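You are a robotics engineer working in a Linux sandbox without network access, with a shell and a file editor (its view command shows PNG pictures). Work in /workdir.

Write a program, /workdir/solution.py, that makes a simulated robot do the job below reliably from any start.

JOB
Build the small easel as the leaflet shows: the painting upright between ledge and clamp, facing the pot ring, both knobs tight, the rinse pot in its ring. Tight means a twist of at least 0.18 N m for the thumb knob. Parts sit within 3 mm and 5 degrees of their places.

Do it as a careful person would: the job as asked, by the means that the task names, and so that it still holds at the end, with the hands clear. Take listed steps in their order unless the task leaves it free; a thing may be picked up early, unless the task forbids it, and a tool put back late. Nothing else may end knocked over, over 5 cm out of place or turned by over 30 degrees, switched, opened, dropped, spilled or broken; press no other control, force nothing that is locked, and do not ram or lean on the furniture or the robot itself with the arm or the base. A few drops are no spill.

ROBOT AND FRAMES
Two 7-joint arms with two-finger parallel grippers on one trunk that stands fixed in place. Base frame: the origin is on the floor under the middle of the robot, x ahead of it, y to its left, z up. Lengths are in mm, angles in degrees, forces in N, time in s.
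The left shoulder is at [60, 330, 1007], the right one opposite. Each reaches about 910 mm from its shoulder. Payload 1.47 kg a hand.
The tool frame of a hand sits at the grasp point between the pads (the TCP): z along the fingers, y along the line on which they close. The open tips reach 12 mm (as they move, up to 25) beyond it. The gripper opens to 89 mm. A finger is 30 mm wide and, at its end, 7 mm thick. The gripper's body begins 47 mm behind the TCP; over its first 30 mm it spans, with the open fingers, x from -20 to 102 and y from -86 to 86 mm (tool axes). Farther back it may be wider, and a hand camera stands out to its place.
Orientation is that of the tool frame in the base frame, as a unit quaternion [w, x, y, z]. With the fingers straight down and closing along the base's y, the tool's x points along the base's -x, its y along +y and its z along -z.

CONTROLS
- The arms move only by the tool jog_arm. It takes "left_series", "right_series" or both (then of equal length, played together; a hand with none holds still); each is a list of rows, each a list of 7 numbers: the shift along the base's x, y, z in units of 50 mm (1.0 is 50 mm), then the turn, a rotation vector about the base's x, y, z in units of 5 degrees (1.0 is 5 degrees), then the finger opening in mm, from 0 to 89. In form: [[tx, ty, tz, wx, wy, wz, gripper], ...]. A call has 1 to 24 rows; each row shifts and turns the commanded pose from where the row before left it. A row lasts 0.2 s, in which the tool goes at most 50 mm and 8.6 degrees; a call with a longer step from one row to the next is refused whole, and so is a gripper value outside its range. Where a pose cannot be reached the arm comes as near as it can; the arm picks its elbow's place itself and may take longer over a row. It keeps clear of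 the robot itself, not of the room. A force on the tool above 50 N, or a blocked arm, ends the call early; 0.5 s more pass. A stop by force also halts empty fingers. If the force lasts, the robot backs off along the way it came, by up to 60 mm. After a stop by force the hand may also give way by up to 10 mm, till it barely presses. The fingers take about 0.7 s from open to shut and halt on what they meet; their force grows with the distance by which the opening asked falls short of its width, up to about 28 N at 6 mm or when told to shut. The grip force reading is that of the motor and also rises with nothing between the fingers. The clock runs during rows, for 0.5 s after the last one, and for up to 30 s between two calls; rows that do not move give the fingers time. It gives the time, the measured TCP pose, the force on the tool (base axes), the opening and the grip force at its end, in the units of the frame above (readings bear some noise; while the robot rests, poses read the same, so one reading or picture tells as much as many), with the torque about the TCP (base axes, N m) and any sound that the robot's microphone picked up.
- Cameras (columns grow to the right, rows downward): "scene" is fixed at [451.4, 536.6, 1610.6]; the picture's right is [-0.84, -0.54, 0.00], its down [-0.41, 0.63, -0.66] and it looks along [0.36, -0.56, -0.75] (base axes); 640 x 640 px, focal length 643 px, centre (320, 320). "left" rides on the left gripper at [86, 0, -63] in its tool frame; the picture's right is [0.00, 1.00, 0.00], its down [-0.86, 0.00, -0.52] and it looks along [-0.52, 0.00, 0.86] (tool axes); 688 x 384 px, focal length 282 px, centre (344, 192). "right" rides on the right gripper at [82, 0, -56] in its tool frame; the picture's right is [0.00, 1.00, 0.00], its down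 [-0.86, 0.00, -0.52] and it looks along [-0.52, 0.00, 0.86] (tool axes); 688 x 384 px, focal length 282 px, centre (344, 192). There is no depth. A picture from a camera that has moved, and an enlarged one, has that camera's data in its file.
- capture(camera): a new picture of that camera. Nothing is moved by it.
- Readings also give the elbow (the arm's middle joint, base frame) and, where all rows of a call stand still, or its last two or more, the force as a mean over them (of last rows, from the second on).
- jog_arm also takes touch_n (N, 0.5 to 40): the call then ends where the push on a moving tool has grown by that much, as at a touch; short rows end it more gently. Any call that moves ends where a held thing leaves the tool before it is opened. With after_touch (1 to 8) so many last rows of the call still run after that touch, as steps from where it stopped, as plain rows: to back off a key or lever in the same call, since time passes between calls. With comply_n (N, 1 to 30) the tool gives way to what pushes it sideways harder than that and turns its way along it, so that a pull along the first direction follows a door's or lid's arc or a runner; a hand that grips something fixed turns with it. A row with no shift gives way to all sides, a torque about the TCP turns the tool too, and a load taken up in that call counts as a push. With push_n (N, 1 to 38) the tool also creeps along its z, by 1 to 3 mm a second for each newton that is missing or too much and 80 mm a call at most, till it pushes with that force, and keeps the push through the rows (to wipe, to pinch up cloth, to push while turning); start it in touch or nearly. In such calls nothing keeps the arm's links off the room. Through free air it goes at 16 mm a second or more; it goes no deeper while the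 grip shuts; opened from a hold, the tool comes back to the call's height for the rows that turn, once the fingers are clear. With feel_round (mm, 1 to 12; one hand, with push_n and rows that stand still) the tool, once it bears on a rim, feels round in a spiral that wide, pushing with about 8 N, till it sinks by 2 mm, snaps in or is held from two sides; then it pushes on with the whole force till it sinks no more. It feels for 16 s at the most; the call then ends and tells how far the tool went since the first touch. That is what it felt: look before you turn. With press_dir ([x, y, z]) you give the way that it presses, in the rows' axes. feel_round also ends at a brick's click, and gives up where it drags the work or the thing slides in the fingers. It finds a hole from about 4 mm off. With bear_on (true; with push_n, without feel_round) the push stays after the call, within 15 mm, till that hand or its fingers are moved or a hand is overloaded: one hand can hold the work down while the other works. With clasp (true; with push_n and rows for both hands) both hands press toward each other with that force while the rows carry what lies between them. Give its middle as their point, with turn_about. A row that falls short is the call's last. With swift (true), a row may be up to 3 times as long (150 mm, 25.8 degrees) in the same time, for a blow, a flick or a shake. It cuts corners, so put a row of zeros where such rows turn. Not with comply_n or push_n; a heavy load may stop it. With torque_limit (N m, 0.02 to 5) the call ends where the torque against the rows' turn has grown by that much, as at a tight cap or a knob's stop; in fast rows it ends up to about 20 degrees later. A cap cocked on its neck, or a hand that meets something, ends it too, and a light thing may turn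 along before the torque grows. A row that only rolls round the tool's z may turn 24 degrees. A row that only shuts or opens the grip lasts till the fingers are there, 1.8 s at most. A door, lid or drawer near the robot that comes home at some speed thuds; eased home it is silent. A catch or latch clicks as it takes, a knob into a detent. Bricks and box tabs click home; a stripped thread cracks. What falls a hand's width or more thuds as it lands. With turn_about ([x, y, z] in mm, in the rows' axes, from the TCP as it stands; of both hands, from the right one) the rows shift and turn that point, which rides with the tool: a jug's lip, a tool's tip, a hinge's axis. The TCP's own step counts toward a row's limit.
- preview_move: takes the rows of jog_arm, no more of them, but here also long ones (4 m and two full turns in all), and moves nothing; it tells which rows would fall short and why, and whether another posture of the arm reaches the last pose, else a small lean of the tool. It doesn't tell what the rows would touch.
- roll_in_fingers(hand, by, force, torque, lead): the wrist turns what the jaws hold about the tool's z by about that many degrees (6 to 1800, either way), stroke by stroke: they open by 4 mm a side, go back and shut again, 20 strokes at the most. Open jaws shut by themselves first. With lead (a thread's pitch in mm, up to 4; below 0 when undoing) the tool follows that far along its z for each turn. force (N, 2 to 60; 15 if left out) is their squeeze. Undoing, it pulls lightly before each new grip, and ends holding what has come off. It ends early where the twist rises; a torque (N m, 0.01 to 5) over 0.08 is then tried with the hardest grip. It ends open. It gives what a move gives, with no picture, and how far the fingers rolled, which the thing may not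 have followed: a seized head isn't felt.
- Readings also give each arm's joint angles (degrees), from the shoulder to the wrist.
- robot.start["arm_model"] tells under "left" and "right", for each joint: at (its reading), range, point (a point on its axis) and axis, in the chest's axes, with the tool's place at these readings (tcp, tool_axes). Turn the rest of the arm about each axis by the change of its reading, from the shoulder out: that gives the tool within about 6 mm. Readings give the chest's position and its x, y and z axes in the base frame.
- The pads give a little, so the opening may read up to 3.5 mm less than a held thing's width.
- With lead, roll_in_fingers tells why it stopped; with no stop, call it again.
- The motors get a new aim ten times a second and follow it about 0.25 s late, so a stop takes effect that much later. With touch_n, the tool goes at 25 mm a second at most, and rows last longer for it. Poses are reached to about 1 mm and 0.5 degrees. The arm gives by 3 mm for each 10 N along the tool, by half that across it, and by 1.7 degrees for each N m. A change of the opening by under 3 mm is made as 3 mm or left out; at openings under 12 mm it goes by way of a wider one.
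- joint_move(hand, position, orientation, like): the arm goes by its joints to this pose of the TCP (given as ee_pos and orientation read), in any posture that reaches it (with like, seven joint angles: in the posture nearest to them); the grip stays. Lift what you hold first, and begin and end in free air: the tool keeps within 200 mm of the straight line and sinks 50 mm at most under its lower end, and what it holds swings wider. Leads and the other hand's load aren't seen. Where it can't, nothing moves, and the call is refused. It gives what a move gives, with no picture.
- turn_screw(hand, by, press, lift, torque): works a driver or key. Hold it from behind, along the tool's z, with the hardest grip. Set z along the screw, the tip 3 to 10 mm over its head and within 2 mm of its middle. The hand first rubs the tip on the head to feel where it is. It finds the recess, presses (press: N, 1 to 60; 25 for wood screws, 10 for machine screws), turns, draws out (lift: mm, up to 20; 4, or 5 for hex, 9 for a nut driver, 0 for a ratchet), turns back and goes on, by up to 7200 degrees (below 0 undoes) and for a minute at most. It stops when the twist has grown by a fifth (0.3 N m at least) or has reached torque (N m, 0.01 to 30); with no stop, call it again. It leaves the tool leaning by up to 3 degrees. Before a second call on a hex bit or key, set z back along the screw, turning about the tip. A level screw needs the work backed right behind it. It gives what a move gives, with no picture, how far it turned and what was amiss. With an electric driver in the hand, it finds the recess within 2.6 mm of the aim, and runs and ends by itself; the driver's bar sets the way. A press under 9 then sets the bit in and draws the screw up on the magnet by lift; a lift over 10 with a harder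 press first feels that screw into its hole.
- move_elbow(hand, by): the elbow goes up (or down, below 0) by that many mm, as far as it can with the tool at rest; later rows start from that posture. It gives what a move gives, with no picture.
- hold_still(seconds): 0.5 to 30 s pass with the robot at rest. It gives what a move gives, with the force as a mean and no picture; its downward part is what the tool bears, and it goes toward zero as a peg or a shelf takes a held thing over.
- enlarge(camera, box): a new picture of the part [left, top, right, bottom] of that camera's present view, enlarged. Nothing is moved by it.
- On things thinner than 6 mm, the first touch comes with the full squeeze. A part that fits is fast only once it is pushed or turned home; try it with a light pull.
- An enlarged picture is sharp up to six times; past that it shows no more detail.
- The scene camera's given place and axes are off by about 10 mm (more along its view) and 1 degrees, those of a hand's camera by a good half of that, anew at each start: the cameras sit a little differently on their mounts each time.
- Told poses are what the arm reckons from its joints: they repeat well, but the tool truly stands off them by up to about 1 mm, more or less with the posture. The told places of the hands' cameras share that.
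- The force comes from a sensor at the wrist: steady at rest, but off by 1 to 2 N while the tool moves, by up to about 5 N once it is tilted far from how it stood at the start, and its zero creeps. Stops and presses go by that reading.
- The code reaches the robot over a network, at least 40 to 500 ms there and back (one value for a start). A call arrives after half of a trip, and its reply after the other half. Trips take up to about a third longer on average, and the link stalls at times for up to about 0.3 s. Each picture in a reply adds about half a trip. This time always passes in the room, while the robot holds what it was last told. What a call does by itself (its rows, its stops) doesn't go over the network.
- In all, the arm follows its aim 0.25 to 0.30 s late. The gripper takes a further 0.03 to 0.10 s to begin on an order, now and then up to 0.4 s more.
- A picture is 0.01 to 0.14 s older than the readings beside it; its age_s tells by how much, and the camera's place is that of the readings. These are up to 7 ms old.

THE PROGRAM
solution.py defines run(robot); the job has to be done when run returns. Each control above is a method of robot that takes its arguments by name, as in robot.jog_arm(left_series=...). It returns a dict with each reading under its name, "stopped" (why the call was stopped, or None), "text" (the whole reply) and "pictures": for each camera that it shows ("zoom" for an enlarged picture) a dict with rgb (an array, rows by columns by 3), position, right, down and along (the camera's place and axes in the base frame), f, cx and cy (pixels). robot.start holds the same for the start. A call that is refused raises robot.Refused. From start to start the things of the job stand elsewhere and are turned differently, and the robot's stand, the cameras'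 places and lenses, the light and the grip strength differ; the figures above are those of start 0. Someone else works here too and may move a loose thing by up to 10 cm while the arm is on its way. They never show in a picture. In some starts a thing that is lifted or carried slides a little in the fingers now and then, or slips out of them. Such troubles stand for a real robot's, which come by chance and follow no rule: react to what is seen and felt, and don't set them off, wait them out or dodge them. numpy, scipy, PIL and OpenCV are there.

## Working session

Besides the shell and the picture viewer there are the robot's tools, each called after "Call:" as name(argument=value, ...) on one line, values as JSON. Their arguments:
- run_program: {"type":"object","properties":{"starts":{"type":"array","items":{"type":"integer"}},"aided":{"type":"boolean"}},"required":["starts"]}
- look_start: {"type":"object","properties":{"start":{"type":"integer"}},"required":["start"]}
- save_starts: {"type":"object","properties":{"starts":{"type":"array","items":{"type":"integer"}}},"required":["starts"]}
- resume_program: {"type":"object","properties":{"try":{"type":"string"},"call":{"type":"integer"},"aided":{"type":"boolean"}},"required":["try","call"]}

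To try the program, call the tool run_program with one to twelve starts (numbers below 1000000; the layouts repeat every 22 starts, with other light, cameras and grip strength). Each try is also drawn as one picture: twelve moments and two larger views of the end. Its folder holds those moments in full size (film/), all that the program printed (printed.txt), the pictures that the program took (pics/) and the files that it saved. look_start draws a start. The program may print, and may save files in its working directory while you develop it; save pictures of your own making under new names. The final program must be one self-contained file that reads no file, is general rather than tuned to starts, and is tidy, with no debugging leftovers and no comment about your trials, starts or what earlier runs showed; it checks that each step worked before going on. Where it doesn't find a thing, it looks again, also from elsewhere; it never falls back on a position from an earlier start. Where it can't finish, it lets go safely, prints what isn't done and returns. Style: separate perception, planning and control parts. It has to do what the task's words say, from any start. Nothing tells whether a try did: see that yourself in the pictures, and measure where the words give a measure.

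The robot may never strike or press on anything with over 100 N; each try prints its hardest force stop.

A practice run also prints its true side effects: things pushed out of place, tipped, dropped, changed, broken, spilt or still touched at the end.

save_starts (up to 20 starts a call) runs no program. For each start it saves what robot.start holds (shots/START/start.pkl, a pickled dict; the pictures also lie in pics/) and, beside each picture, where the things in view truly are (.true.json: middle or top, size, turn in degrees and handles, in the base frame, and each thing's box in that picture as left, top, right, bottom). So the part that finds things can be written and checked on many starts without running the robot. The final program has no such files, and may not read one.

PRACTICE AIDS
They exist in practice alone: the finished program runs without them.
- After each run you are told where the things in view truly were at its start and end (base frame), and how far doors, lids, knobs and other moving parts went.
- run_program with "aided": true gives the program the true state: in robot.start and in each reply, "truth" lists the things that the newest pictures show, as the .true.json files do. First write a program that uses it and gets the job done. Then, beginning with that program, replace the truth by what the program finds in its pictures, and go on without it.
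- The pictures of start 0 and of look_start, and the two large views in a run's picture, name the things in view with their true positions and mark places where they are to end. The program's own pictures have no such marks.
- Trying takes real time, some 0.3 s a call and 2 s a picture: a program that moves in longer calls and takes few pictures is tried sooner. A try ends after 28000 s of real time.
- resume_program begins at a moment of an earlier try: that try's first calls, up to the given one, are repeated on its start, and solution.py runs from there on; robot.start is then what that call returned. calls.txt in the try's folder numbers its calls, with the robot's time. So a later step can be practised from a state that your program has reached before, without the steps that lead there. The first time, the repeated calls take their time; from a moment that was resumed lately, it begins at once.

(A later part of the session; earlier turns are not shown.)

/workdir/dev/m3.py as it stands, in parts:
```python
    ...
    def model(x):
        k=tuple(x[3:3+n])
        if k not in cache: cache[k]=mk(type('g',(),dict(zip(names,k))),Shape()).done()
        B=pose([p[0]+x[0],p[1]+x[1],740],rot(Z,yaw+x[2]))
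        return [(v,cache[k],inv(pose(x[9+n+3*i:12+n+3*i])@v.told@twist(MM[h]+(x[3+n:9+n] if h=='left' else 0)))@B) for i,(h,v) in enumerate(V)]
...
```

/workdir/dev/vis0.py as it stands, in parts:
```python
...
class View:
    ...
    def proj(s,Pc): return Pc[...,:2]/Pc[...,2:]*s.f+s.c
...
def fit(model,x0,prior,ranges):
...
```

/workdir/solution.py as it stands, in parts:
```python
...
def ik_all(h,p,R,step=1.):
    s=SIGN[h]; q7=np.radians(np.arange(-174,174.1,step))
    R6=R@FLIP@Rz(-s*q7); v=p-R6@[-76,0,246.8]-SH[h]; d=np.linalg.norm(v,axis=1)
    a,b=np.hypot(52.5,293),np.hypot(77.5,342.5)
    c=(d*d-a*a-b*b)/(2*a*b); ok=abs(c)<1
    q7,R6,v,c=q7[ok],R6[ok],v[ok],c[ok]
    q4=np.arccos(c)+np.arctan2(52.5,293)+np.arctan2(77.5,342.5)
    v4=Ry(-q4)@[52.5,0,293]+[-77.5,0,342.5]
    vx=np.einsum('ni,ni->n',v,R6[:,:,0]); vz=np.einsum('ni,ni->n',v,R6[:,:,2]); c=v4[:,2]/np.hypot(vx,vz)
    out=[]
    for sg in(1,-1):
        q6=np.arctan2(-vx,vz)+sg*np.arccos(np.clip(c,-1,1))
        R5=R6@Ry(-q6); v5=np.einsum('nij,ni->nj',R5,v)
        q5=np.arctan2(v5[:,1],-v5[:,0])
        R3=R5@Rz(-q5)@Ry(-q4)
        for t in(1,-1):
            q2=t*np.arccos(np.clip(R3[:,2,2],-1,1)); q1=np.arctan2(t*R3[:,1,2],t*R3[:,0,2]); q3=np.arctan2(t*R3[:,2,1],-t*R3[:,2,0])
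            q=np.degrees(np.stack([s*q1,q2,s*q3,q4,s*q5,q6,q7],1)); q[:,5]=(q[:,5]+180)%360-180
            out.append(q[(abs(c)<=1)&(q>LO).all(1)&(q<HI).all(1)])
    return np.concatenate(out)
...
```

```bash
cd /workdir; d=$(ls -d runs/*start0 | tail -1); cut -c1-170 $d/printed.txt | sed 's/ q \[.*//' 
```

```text
J right to [ 450 -330 1050] err [ 0.1 -0.1 -0.1] 0.27 dq [ 0.31  0.29 -0.17 -0.24 -0.13  0.37  0.  ]
right to [ 450.1 -330.1 1049.9] err [-0.1  0.2  0.2] 0.11 F [0.5, -0.1, -0.1] gap 0.0
J right to [ 858.31 -359.27  840.63] err [ 0.09  0.77 -0.43] 0.22 dq [ 0.62  0.05 -0.78  0.11  1.85 -0.35 -1.3 ]
right to [ 886.5  -369.53  782.63] err [-0.1  -1.47  0.87] 0.08 F [0.5, -0.1, -0.2] gap 0.0
STOP stopped in row 5 (right hand): the force on the tool changed by as much as was asked; the commanded pose now lies on the row's line, as far along as the tool got
right to [ 886.5  -369.53  764.63] err [0.6  0.53 4.27] 0.07 F [0.5, -0.2, 0.0] gap 0.0
right to [ 868.31 -362.16  768.9 ] err [-1.01 -0.44 -0.3 ] 0.07 F [0.9, 0.0, -0.2] gap 0.0
{'name': 'balloon painting', 'centre': [929.0, -385.0, 813.0], 'size': [180.0, 130.0, 17.0], 'yaw': -110.0, 'tilt': 90, 'foot_top_z': [748.0, 878.0]}
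right to [ 848.51 -355.76  768.6 ] err [ 0.29 -0.14 -0.1 ] 0.21 F [0.4, 0.0, -0.2] gap 0.0
{'name': 'balloon painting', 'centre': [929.0, -385.0, 813.0], 'size': [180.0, 130.0, 17.0], 'yaw': -110.0, 'tilt': 90, 'foot_top_z': [748.0, 878.0]}
right to [ 830.01 -349.06  768.5 ] err [-0.41  0.36  0.7 ] 0.21 F [1.0, -0.2, -0.4] gap 0.0
{'name': 'balloon painting', 'centre': [929.0, -385.0, 813.0], 'size': [180.0, 130.0, 17.0], 'yaw': -110.0, 'tilt': 90, 'foot_top_z': [748.0, 878.0]}
right to [ 801.41 -338.44  869.2 ] err [-0.31  0.14 -0.2 ] 0.21 F [0.2, -0.1, -0.1] gap 0.0
right to [ 801.1 -338.3  869. ] err [ 0.3 -0.1 -0.5] 0.0 F [0.4, -0.1, -0.5] gap 80.0
J right to [ 673.95 -172.3   860.  ] err [-0.25  0.9   1.1 ] 0.35 dq [ 0.04 -0.23  0.02  0.28 -0.24 -0.26  0.3 ]
right to [ 673.95 -172.3   784.  ] err [ 0.05 -1.7  -1.4 ] 0.26 F [0.3, -0.4, 0.0] gap 75.3
right to [ 674.  -174.   782.6] err [-0.3  0.4  0. ] 0.0 F [0.5, 0.6, -0.1] gap 58.1
27.7
right to [ 543.7 -173.6  782.6] err [ 2.  -1.2  0.6] 0.56 F [3.1, -0.6, 0.4] gap 56.2
23.3 [0.11, -0.19, -0.37]
right to [ 545.7 -174.8  783.2] err [-1.   1.5 -0.9] 0.48 F [0.5, -0.2, -0.3] gap 80.0
right to [ 544.7 -173.3  862.3] err [-0.1 -0.6  0.5] 0.37 F [0.1, -0.4, -0.2] gap 80.0
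{'name': 'easel base', 'centre': [619.0, -112.0, 769.0], 'size': [240.0, 185.0, 58.0], 'yaw': -99.0, 'tilt': 0, 'foot_top_z': [740.0, 798.0]}
J right to [ 652.01 -117.23  853.09] err [-0.61  0.33 -0.49] 0.17 dq [ 1.75  0.12 -2.8  -0.09  1.9   0.23 -0.9 ]
right to [ 641.37 -115.54  792.03] err [ 0.63 -0.66  0.27] 0.21 F [0.8, -0.1, 0.4] gap 69.8
right to [ 642.  -116.2  792.3] err [-0.3  0.2  0.1] 0.46 F [-1.7, -0.5, 0.9] gap 40.2
28.0
right to [ 641.7 -116.   827.4] err [0.  0.1 0.1] 0.28 F [0.1, -0.1, -6.3] gap 40.2
[0.2, 0.1, -6.1] [-0.02, -0.07, 0.01] {'name': 'easel base', 'centre': [618.0, -112.0, 804.0], 'size': [240.0, 185.0, 58.0], 'yaw': -99.0, 'tilt': 1, 'foot_top_z': [774.0
right to [611.7 -96.  827.2] err [ 0.4 -0.2  0. ] 0.74 F [1.1, 0.5, -6.2] gap 40.2
{'name': 'easel base', 'centre': [613.0, -118.0, 804.0], 'size': [240.0, 185.0, 58.0], 'yaw': 1.0, 'tilt': 0, 'foot_top_z': [774.0, 834.0]}
STOP stopped in row 10 (right hand): the force on the tool changed by as much as was asked; the commanded pose now lies on the row's line, as far along as the tool got
right to [612.1 -96.2 787.2] err [-0.1 -0.5  5.2] 0.11 F [0.4, 0.3, -5.3] gap 40.2
right to [612.  -96.7 792.4] err [ 0.1 -0.2  0. ] 0.49 F [0.2, 0.1, 0.0] gap 69.4
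right to [612.1 -96.9 872.4] err [0.  0.2 0.5] 0.11 F [0.5, 0.1, 0.4] gap 69.4
{'name': 'easel base', 'centre': [613.0, -119.0, 769.0], 'size': [240.0, 185.0, 58.0], 'yaw': 1.0, 'tilt': 0, 'foot_top_z': [740.0, 798.0]}
```

```bash
mkdir -p /workdir/dev/src; cd /workdir/dev
cat > src/00_head.py <<'EOF'
"""Builds the small easel: masts, spacers, ledge, painting, clamp, head rail, knobs, rinse pot.

Sections: geometry and part models, robot model, perception, planning, control, the job.
Lengths are in mm, angles in degrees, and a pose is a 4 x 4 matrix in the robot's base frame.
"""
import itertools
from collections import namedtuple

import cv2
import numpy as np
from scipy.spatial.transform import Rotation


class Trouble(Exception):
    """A step did not go as planned; it may be tried again."""


# ======================================================================================
# Geometry
# ======================================================================================
X, Y, Z = np.eye(3)
norm = np.linalg.norm


def unit(v):
    v = np.asarray(v, float)
    return v / np.maximum(norm(v, axis=-1, keepdims=True), 1e-12)


def pose(p=(0, 0, 0), R=np.eye(3)):
    T = np.eye(4)
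    T[:3, :3], T[:3, 3] = R, p
    return T


def shift(x=0., y=0., z=0.):
    return pose((x, y, z))


def twist(v):
    """Pose from a shift and a rotation vector."""
    return pose(v[:3], Rotation.from_rotvec(np.radians(v[3:6])).as_matrix())


def turn(axis, angle):
    return twist(np.r_[0, 0, 0, unit(axis) * angle])


def inv(T):
    return pose(-T[:3, :3].T @ T[:3, 3], T[:3, :3].T)


def apply(T, points):
    return np.asarray(points, float) @ T[:3, :3].T + T[:3, 3]


def frame(p, y, z):
    """Pose at p with the given z axis and its y axis as near to y as can be."""
    z = unit(z)
    x = unit(np.cross(y, z))
    return pose(p, np.array([x, np.cross(z, x), z]).T)


def step_between(A, B):
    """Shift and rotation vector, in base axes, that lead from pose A to pose B."""
    spin = Rotation.from_matrix(B[:3, :3] @ A[:3, :3].T).as_rotvec()
    return np.r_[B[:3, 3] - A[:3, 3], np.degrees(spin)]


def apart(A, B):
    """Distance and angle between two poses."""
    d = step_between(A, B)
    return norm(d[:3]), norm(d[3:])


def blend(A, B, t):
    d = step_between(A, B) * t
    return pose(A[:3, 3] + d[:3], twist(d)[:3, :3] @ A[:3, :3])


def heading(angle):
    return np.array([np.cos(np.radians(angle)), np.sin(np.radians(angle)), 0.])


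def yaw_of(v):
    return np.degrees(np.arctan2(v[1], v[0]))


def box(lo, hi, T=np.eye(4)):
    """A box as its middle pose and half sizes."""
    lo, hi = np.asarray(lo, float), np.asarray(hi, float)
    return T @ pose((lo + hi) / 2), np.abs(hi - lo) / 2


def box_distances(points, boxes):
    """Signed distances of points (..., 3) from each of the boxes: (..., boxes)."""
    R = np.concatenate([T[:3, :3] for T, _ in boxes], axis=1)
    offset = np.concatenate([T[:3, 3] @ T[:3, :3] for T, _ in boxes])
    d = np.abs(points @ R - offset) - np.concatenate([half for _, half in boxes])
    a, b, c = d[..., 0::3], d[..., 1::3], d[..., 2::3]
    outside = np.sqrt(np.maximum(a, 0) ** 2 + np.maximum(b, 0) ** 2 + np.maximum(c, 0) ** 2)
    return outside + np.minimum(np.maximum(np.maximum(a, b), c), 0)


def fill_with_balls(boxes, largest=14.):
    """Balls (x, y, z, radius) that roughly fill the boxes."""
    balls = []
    for T, half in boxes:
        r = np.clip(half.min(), 4., largest)
        spans = [np.linspace(-max(h - r, 0), max(h - r, 0), int(np.ceil(max(h - r, 0) / r)) + 1)
                 for h in half]
        centres = apply(T, list(itertools.product(*spans)))
        balls.append(np.c_[centres, np.full(len(centres), r)])
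    return np.concatenate(balls)


EOF
cat > src/10_parts.py <<'EOF'
# ======================================================================================
# Part models
# ======================================================================================
TABLE_Z = 740.
MAST_X = 55.            # the masts stand this far to either side of the easel's middle
MAST_WOOD, MAST_TIP, SOCKET_DEPTH = 239., 261., 33.
SHOULDER = MAST_WOOD - SOCKET_DEPTH
MAST_FRAME = shift(0, 23, 54) @ turn(X, -10)    # top of the socket block; z along the masts
RING = shift(70, -56, 16)                       # floor of the pot ring


class Shape:
    """A rigid part in its own frame: boxes that bound it, and points sampled along its edges.

    An edge sample is a row of: point, tangent, the normals of the two faces that meet there.
    """

    def __init__(self):
        self.boxes = []         # bound the part
        self.solids = []        # lie within it, and so hide its own edges
        self.edges = np.zeros((0, 12))
        self.drums = []         # upright cylinders: radius, bottom, top
        self.grips = []         # closing axis, width, points that the pads may be set on
        self.same = [np.eye(4)]     # turns that leave the part as it is
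        self.rests = [np.eye(4)]    # the ways it lies on a table; the usual one first

    def add_edge(self, a, b, n1, n2, spacing=6.):
        a, b = np.asarray(a, float), np.asarray(b, float)
        n = int(np.clip(norm(b - a) / spacing, 2, 24))
        points = a + np.outer((np.arange(n) + 1) / (n + 1), b - a)
        rest = np.tile(np.r_[unit(b - a), unit(n1), unit(n2)], (n, 1))
        self.edges = np.vstack([self.edges, np.c_[points, rest]])

    def add_box(self, lo, hi, T=np.eye(4), spacing=6., skip=lambda middle: False):
        self.boxes.append(box(lo, hi, T))
        self.solids.append(self.boxes[-1])
        ends = np.array([lo, hi], float)
        for k, i, j in ((0, 1, 2), (1, 2, 0), (2, 0, 1)):
            for si, sj in itertools.product((0, 1), repeat=2):
                a = ends.copy()
                a[:, i], a[:, j] = ends[si, i], ends[sj, j]
                if not skip(a.mean(0)):
                    self.add_edge(*apply(T, a), T[:3, i] * (2 * si - 1), T[:3, j] * (2 * sj - 1),
                                  spacing)

    def add_rectangle(self, middle, width, depth, up=1, T=np.eye(4), spacing=3.5):
        """The rim of a hole, or a label, in a face that looks up or down."""
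        corners = apply(T, np.add(middle, np.array(
            [[-1, -1, 0], [1, -1, 0], [1, 1, 0], [-1, 1, 0]]) * [width / 2, depth / 2, 0]))
        for k in range(4):
            self.add_edge(corners[k - 1], corners[k], T[:3, 2] * up, T[:3, 2] * up, spacing)

    def add_circle(self, middle, radius, up=1, outer=False, n=24):
        for angle in np.arange(n) * 360 / n:
            d = heading(angle)
            row = np.r_[middle + radius * d, np.cross(Z, d), Z * up, d if outer else Z * up]
            self.edges = np.vstack([self.edges, row])

    def add_drum(self, radius, bottom, top, rims=True):
        self.boxes.append(box((-radius, -radius, bottom), (radius, radius, top)))
        self.drums.append((radius, bottom, top))
        if rims:
            self.add_circle(Z * bottom, radius, -1, outer=True, n=32)
            self.add_circle(Z * top, radius, 1, outer=True, n=32)

    def add_rests(self, *turns):
        corners = np.concatenate([apply(T, half * list(itertools.product((-1, 1), repeat=3)))
                                  for T, half in self.boxes])
        self.middle = (corners.min(0) + corners.max(0)) / 2
        self.size = corners.max(0) - corners.min(0)
        self.rests = []
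        for T in (turns or (np.eye(4),)):
            middle = apply(T, self.middle)
            self.rests.append(shift(-middle[0], -middle[1], -apply(T, corners)[:, 2].min()) @ T)
        self.balls = fill_with_balls(self.boxes)
        return self


def spins(n):
    return [turn(Z, 360 * k / n) for k in range(n)]


def base_shape():
    s = Shape()
    s.add_box((-119.6, -92.1, 0), (119.6, 92.1, 15), spacing=10, skip=lambda m: m[2] < 10)
    s.add_box((-85, -20, -33), (85, 20, 0), MAST_FRAME, skip=lambda m: m[2] < -30)
    for side in (-1, 1):
        s.add_rectangle((side * MAST_X, 0, 0), 16.5, 16.5, T=MAST_FRAME)
    s.add_rectangle((-50, -56, 16.3), 90.5, 30.5, spacing=6)
    for radius in (25.6, 29):
        s.add_circle(apply(RING, (0, 0, 12)), radius)
    s.boxes.append(box((-29, -29, 0), (29, 29, 12), RING))
    return s.add_rests()


def mast_shape():
    s = Shape()
    s.add_box((-8, -8, 6), (8, 8, MAST_WOOD - 6), skip=lambda m: abs(m[2] - MAST_WOOD / 2) > 9)
    for T in spins(4):
        side, beside = T[:3, 0], T[:3, 1]
        for z, up in ((0, -1), (MAST_WOOD, 1)):
            end, slope = 6 * side + z * Z, side + Z * up / 3
            s.add_edge(end - 6 * beside, end + 6 * beside, Z * up, slope, spacing=3)
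            s.add_edge(end + 6 * beside, end + 2 * side + 8 * beside - 6 * up * Z,
                       slope, beside + Z * up / 3)
    s.solids.append(box((-6, -6, 0), (6, 6, MAST_WOOD)))
    s.boxes = [box((-8, -8, 0), (8, 8, MAST_WOOD))]
    s.add_drum(3, MAST_WOOD, MAST_TIP, rims=False)
    s.add_circle(Z * MAST_TIP, 2.8, outer=True, n=10)
    s.grips = [(axis, 16, [Z * z for z in (130, 110, 90, 150)]) for axis in (X, Y)]
    s.same = spins(4)
    return s.add_rests(turn(Y, 90))


def spacer_shape():
    s = Shape()
    s.add_box((-13.9, -13.9, 0), (13.9, 13.9, 26), spacing=3)
    s.grips = [(axis, 28, [Z * 13]) for axis in (X, Y)]
    s.same = spins(4) + [T @ shift(z=26) @ turn(X, 180) for T in spins(4)]
    return s.add_rests(np.eye(4), turn(X, 90))


def ledge_shape():
    s = Shape()
    s.add_box((-110, -34, 0), (110, 18, 14), skip=lambda m: m[1] < -33 and m[2] > 13)
    s.add_box((-110, -34, 14), (110, -29.5, 21), skip=lambda m: m[2] < 15)
    for side, (z, up) in itertools.product((-1, 1), ((0, -1), (14, 1))):
        s.add_rectangle((side * MAST_X, 0, z), 18, 18, up)
    s.grips = [(Y, 52, [np.array([x, -8, 7]) for x in (0, -40, 40, -90, 90)])]
    return s.add_rests(np.eye(4), turn(X, 180), turn(X, 90), turn(X, -90))


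def clamp_shape():
    s = Shape()
    s.add_box((-80, -32.7, 0), (80, 17.8, 20), skip=lambda m: m[2] < 1 and abs(m[0]) > 70)
    for side in (-1, 1):
        s.add_rectangle((side * MAST_X, 0, 20), 18, 18)
        s.add_rectangle((side * MAST_X, 0, 6), 18, 18, -1)
    s.solids = [box((-80, -32.7, 6), (80, 17.8, 20)), box((-80, -32.7, 0), (80, -28.7, 6)),
                box((-80, 13.8, 0), (80, 17.8, 6))]
    s.grips = [(Y, 51, [np.array([x, -7.5, 12]) for x in (0, -20, 20)])]
    return s.add_rests(np.eye(4), turn(X, 180), turn(X, 90), turn(X, -90))


def rail_shape():
    s = Shape()
    s.add_box((-80, -13, 0), (80, 13, 14))
    for side, (z, up) in itertools.product((-1, 1), ((0, -1), (14, 1))):
        s.add_circle(np.array([side * MAST_X, 0, z]), 5, up, n=10)
    points = [np.array([x, 0, 7]) for x in (0, -20, 20)]
    s.grips = [(Y, 26, points), (Z, 14, points)]
    s.same = spins(2) + [T @ shift(z=14) @ turn(X, 180) for T in spins(2)]
    return s.add_rests(np.eye(4), turn(X, 90))


def painting_shape():
    s = Shape()
    s.add_box((-90, -8.5, 0), (90, 8.5, 130))
    s.grips = [(Y, 17, [np.array([x, 0, 118]) for x in (0, -25, 25, -50, 50, -72, 72)])]
    return s.add_rests(np.eye(4), turn(X, -90), turn(X, 90))


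def stand_shape():
    s = Shape()
    s.add_box((-60, -35, 0), (60, 35, 8))
    for side in (-1, 1):
        s.add_box((-60, min(side * 9.5, side * 21), 8), (60, max(side * 9.5, side * 21), 40),
                  skip=lambda m: m[2] < 9)
    s.same = spins(2)
    return s.add_rests()


def knob_shape():
    s = Shape()
    s.add_drum(14.5, 6, 18)
    s.boxes.append(box((-7, -7, 0), (7, 7, 6)))
    s.grips = [(heading(a), 29, [Z * 12]) for a in np.arange(0, 180, 22.5)]
    s.same = spins(16)
    return s.add_rests(np.eye(4), turn(X, 180), turn(X, 90))


def pot_shape():
    s = Shape()
    s.add_drum(23.5, 2, 50)
    s.boxes = [box((-23.5, -23.5, 0), (23.5, 23.5, 50))]
    s.add_circle(Z * 50, 20.5)
    s.grips = [(heading(a), 47, [Z * 36]) for a in np.arange(0, 180, 22.5)]
    s.same = spins(16)
    return s.add_rests(np.eye(4), turn(X, 180), turn(X, 90))


SHAPES = dict(base=base_shape(), mast=mast_shape(), spacer=spacer_shape(), ledge=ledge_shape(),
              painting=painting_shape(), stand=stand_shape(), clamp=clamp_shape(),
              rail=rail_shape(), knob=knob_shape(), pot=pot_shape())


class Thing:
    """One part and where it is believed to be."""

    def __init__(self, kind, T):
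        self.kind, self.shape, self.T = kind, SHAPES[kind], T
        self.mounted = False

    @property
    def middle(self):
        return apply(self.T, self.shape.middle)

    def boxes(self, T=None):
        T = self.T if T is None else T
        return [(T @ B, half) for B, half in self.shape.boxes]


EOF
cat > src/20_robot.py <<'EOF'
# ======================================================================================
# Robot model: kinematics and the room that an arm takes up
# ======================================================================================
HANDS = ("left", "right")
OTHER = dict(left="right", right="left")
JOINT_LOW = np.array([-175, -116, -175, -3, -175, -95, -175.])
JOINT_HIGH = np.array([175, 118, 175, 181, 175, 178, 175.])
EASY_LOW = np.array([-100, -60, -90, 40, -150, -70, -150.])      # postures that are preferred
EASY_HIGH = np.array([100, 85, 90, 145, 150, 105, 150.])
LINKS = np.array([[0, 0, 0], [0, 0, 293], [52.5, 0, 0], [-77.5, 0, 342.5], [0, 0, 0],
                  [-76, 0, 97], [0, 0, 149.8]])
TOOL_AXES = np.diag([-1., -1, 1])
FULL_GAP = 89.


def about(axis, radians):
    """Rotation matrices about the y (1) or z (2) axis."""
    i, j = (axis + 1) % 3, (axis + 2) % 3
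    R = np.zeros(np.shape(radians) + (3, 3))
    R[..., i, i] = R[..., j, j] = np.cos(radians)
    R[..., j, i] = np.sin(radians)
    R[..., i, j] = -R[..., j, i]
    R[..., axis, axis] = 1
    return R


def finger_tip(gap):
    """How far the finger tips reach beyond the TCP at this opening."""
    return np.sqrt(55. ** 2 - (gap / 2 - 9) ** 2) - 30


def finger_boxes(gap):
    tip, y = finger_tip(gap), gap / 2
    return [box((-x, side * y0, z0), (x, side * y1, z1)) for side in (-1, 1)
            for x, y0, y1, z0, z1 in ((16, y, y + 7, tip - 42, tip),
                                      (10, y + 7, y + 14, tip - 42, tip - 9),
                                      (16, y + 2, y + 24, -55, tip - 40),
                                      (8, y + 20, max(y + 44, 60), -85, tip - 50))]


class Arm:
    """One arm with its hand and camera: its model and its last known state."""

    def __init__(self, name, model, chest, lens):
        self.name = name
        self.shoulder = np.add(chest, model["point"][0])
        self.sense = np.sign(model["axis"][0][2])    # the arms are mirror images
        self.told_lens = lens       # camera pose in the tool frame, as told
        self.lens_error = np.eye(4)
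        self.q = self.T = None
        self.gap = FULL_GAP
        self.held, self.in_hand = None, None    # a thing and its pose in the tool frame

    @property
    def lens(self):
        return self.told_lens @ self.lens_error

    def forward(self, q):
        """Tool poses, and the joints' points and frames, for joint angles (..., 7)."""
        q = np.radians(q)
        R, p = np.eye(3), np.broadcast_to(self.shoulder, q.shape[:-1] + (3,))
        points, frames = [], []
        for j in range(7):
            R = R @ (about(1, q[..., j]) if j % 2 else about(2, self.sense * q[..., j]))
            points.append(p)
            frames.append(R)
            p = p + R @ LINKS[j]
        T = np.zeros(q.shape[:-1] + (4, 4))
        T[..., :3, :3], T[..., :3, 3], T[..., 3, 3] = R @ TOOL_AXES, p, 1
        return T, np.stack(points, -2), np.stack(frames, -3)

    def inverse(self, T):
        """Postures that reach the tool pose T, one set for each angle of the last joint."""
        q7 = np.radians(np.arange(-170, 171, 2.5))
        R6 = T[:3, :3] @ TOOL_AXES @ about(2, -self.sense * q7)
        reach = T[:3, 3] - R6 @ (LINKS[5] + LINKS[6]) - self.shoulder
        upper, fore = LINKS[1] + LINKS[2], LINKS[3]
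        bend = ((reach ** 2).sum(1) - upper @ upper - fore @ fore) / (2 * norm(upper) * norm(fore))
        ok = np.abs(bend) < 1
        q7, R6, reach = q7[ok], R6[ok], reach[ok]
        q4 = np.arccos(bend[ok]) + np.arctan2(upper[0], upper[2]) - np.arctan2(fore[0], fore[2])
        in6 = np.einsum("nij,ni->nj", R6, reach)
        lean = (about(1, -q4) @ upper + fore)[:, 2] / np.hypot(in6[:, 0], in6[:, 2])
        found = []
        for wrist, shoulder in itertools.product((1, -1), repeat=2):
            q6 = np.arctan2(-in6[:, 0], in6[:, 2]) + wrist * np.arccos(np.clip(lean, -1, 1))
            R5 = R6 @ about(1, -q6)
            in5 = np.einsum("nij,ni->nj", R5, reach)
            q5 = np.arctan2(in5[:, 1], -in5[:, 0])
            R3 = R5 @ about(2, -q5) @ about(1, -q4)
            q1 = np.arctan2(shoulder * R3[:, 1, 2], shoulder * R3[:, 0, 2])
            q2 = shoulder * np.arccos(np.clip(R3[:, 2, 2], -1, 1))
            q3 = np.arctan2(shoulder * R3[:, 2, 1], -shoulder * R3[:, 2, 0])
            s = self.sense
            q = np.degrees(np.stack([s * q1, q2, s * q3, q4, s * q5, q6, q7], 1))
            q[:, 5] = (q[:, 5] + 180) % 360 - 180
            found.append(q[(np.abs(lean) <= 1) & ((q > JOINT_LOW) & (q < JOINT_HIGH)).all(1)])
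        return np.concatenate(found)

    def follow(self, q, goal, rounds=4):
        """Moves postures (n, 7) by the least change to a nearby pose; also tells which arrive."""
        for k in range(rounds + 1):
            T, points, frames = self.forward(q)
            D = goal[:3, :3] @ T[:, :3, :3].transpose(0, 2, 1)
            spin = (D - D.transpose(0, 2, 1))[:, (2, 0, 1), (1, 2, 0)] / 2
            error = np.c_[(goal[:3, 3] - T[:, :3, 3]) / 300, spin]
            if k == rounds:
                return q, norm(error, axis=1) < .004
            axes = np.stack([frames[:, j, :, 1] if j % 2 else self.sense * frames[:, j, :, 2]
                             for j in range(7)], 1)
            J = np.concatenate([np.cross(axes, T[:, None, :3, 3] - points) / 300, axes], 2)
            gain = np.linalg.solve(J.transpose(0, 2, 1) @ J + 1e-3 * np.eye(6), error[..., None])
            q = q + np.degrees(J @ gain)[..., 0]

    def hand_balls(self, gap):
        """Balls (x, y, z, radius) that cover the hand, in the tool frame."""
        tip, y = finger_tip(gap), gap / 2
        balls = []
        for s in (-1, 1):
            balls += [(x, s * (y + 3.5), tip - z, 3.5)
                      for x in (-12.5, -4, 4, 12.5) for z in (3.5, 12, 22, 34)]
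            balls += [(x, s * (y + 8), tip - z, 6) for x in (-5, 5) for z in (15, 26)]
            balls += [(0, s * (y + 14), tip - 46, 16), (0, s * (y + 28), tip - 62, 14),
                      (0, s * max(y + 30, 46), -68, 13), (0, s * 26, -70, 25),
                      (0, s * 20, -98, 31), (0, s * 12, -130, 39), (0, s * 12, -168, 42)]
            balls += [(13 * s, v, -57, 10) for v in (-40, -20, 0, 20, 40)]
            balls += [(-42, 7 * s, z, 14) for z in (-94, -112)]
        camera = apply(self.lens, (0, 0, -20))
        balls += [(*camera, 22), (0, 0, -205, 46), (0, 0, -240, 52)]
        balls += [(*(camera + t * (np.array([35, 0, -125]) - camera)), 9) for t in (.4, .6, .8)]
        return np.array(balls, float)

    def link_balls(self, q):
        """Balls (..., n, 4) that cover the arm from the shoulder to the wrist."""
        _, points, frames = self.forward(q)
        spots = [(1, (0, 0, z), 70) for z in (0, 100, 200)] + [(3, (0, 0, 0), 75)]
        spots += [(3, (-77.5, 0, z), 58) for z in (60, 130, 200, 270)]
        spots += [(5, (0, y, 0), 55) for y in (-25, 25)] + [(5, (-45, 0, 10), 52)]
        joint, offset, radius = (np.array(column) for column in zip(*spots))
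        centres = points[..., joint, :] + (frames[..., joint, :, :] @ offset[..., None])[..., 0]
        return np.concatenate([centres, np.broadcast_to(radius[:, None], centres.shape[:-1] + (1,))],
                              -1)

    def balls(self):
        """The arm, its hand and what it holds, where they now are."""
        hand = self.hand_balls(self.gap)
        if self.held:
            hand = np.vstack([hand, carried(self.in_hand, self.held.shape.balls)])
        return np.vstack([self.link_balls(self.q), carried(self.T, hand)])


def carried(T, balls):
    """Balls moved by one pose or by a stack of poses."""
    centres = balls[:, :3] @ np.swapaxes(T[..., :3, :3], -1, -2) + T[..., None, :3, 3]
    return np.concatenate([centres, np.broadcast_to(balls[:, 3:], centres.shape[:-1] + (1,))], -1)


EOF
cat > build.sh <<'EOF'
#!/bin/bash
# usage: build.sh [extra files appended]  -> ../solution.py and ./sol.py (importable, no extras)
cd /workdir/dev; cat src/*.py > sol.py; cat src/*.py "$@" > ../solution.py; python3 -m py_compile ../solution.py && wc -l ../solution.py
EOF
chmod +x build.sh; ./build.sh; python3 - <<'EOF'
import json,glob
for i in range(20):
    for f in glob.glob(f'/workdir/shots/{i}/pics/*.true.json'):
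        for t in json.load(open(f))['things']:
            if t['name']=='leaflet': print(i,t)
EOF
grep -h -o "leaflet[^;]*" /workdir/runs/*/printed.txt | head -3
python3 - <<'EOF'
import pickle,numpy as np,cv2,sys
sys.path.insert(0,'/workdir/dev')
from vis0 import *
ims=[]
for i in range(20):
    v=View(pickle.load(open(f'/workdir/shots/{i}/start.pkl','rb'))['pictures']['scene'])
    yy,xx=np.meshgrid(np.arange(600,-700,-3.3),np.arange(1150,380,-3.3))
    u=v.proj(apply(inv(v.told),np.stack([xx,yy,xx*0+740],-1))).astype(np.float32)
    im=cv2.remap(v.rgb,u[...,0],u[...,1],1)
    for x in(480,850): cv2.line(im,(0,int((1150-x)/3.3)),(400,int((1150-x)/3.3)),(0,255,0),1)
    for y in(0,400,-600): cv2.line(im,(int((600-y)/3.3),0),(int((600-y)/3.3),300),(0,255,0),1)
    ims.append(im)
cv2.imwrite('/workdir/pics/a.png',np.vstack([np.hstack(ims[i:i+4]) for i in range(0,20,4)])[...,::-1])
EOF
```

```text
485 ../solution.py
```

View /workdir/pics/a.png

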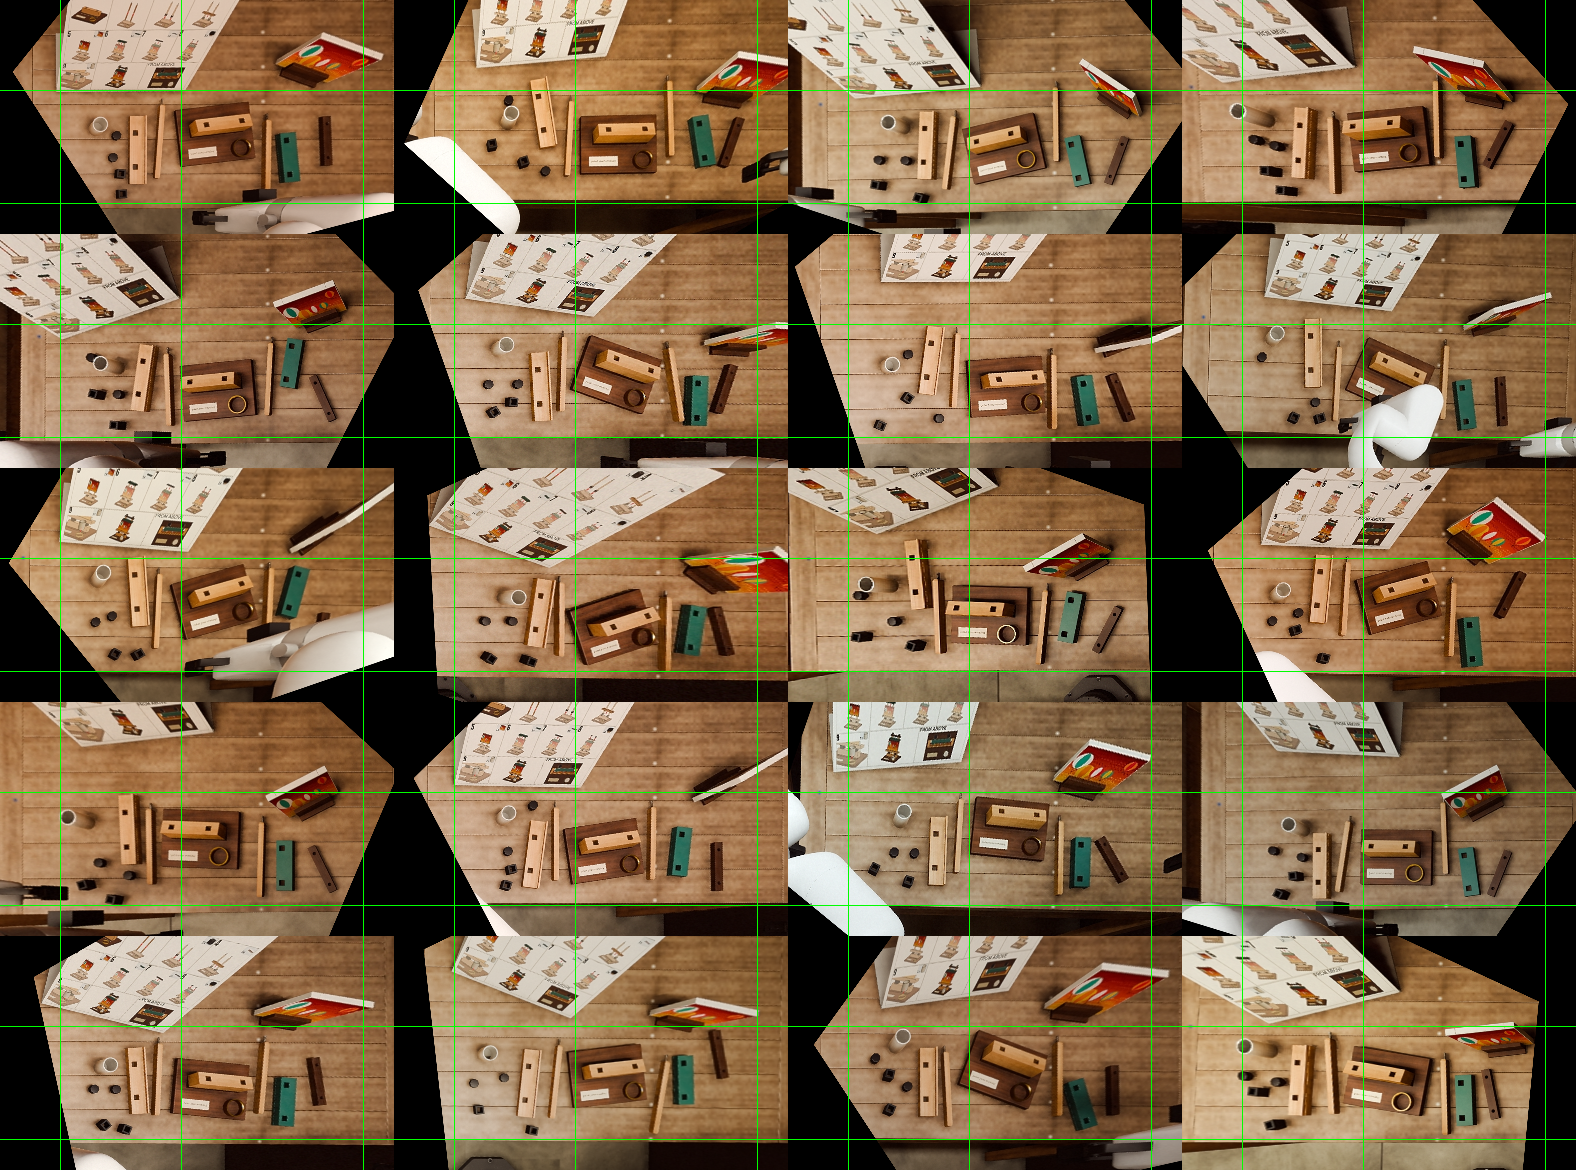

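```bash
cd /workdir; ls; ls dev dev/src runs; cat dev/build.sh
```

```text
__pycache__
dev
pics
runs
shots
solution.py
start0
dev:
build.sh
e1.py
e2.py
e3.py
e4.py
g1.py
k0.py
k1.py
lib0.py
m1.py
m2.py
m3.py
mount0.npy
mount0b.npy
sheet.py
sol.py
src
vis0.py

dev/src:
00_head.py
10_parts.py
20_robot.py

runs:
002_start0
003_start3
004_start0
005_start0
006_start0
007_start0
007_start16
007_start18
#!/bin/bash
# usage: build.sh [extra files appended]  -> ../solution.py and ./sol.py (importable, no extras)
cd /workdir/dev; cat src/*.py > sol.py; cat src/*.py "$@" > ../solution.py; python3 -m py_compile ../solution.py && wc -l ../solution.py
```

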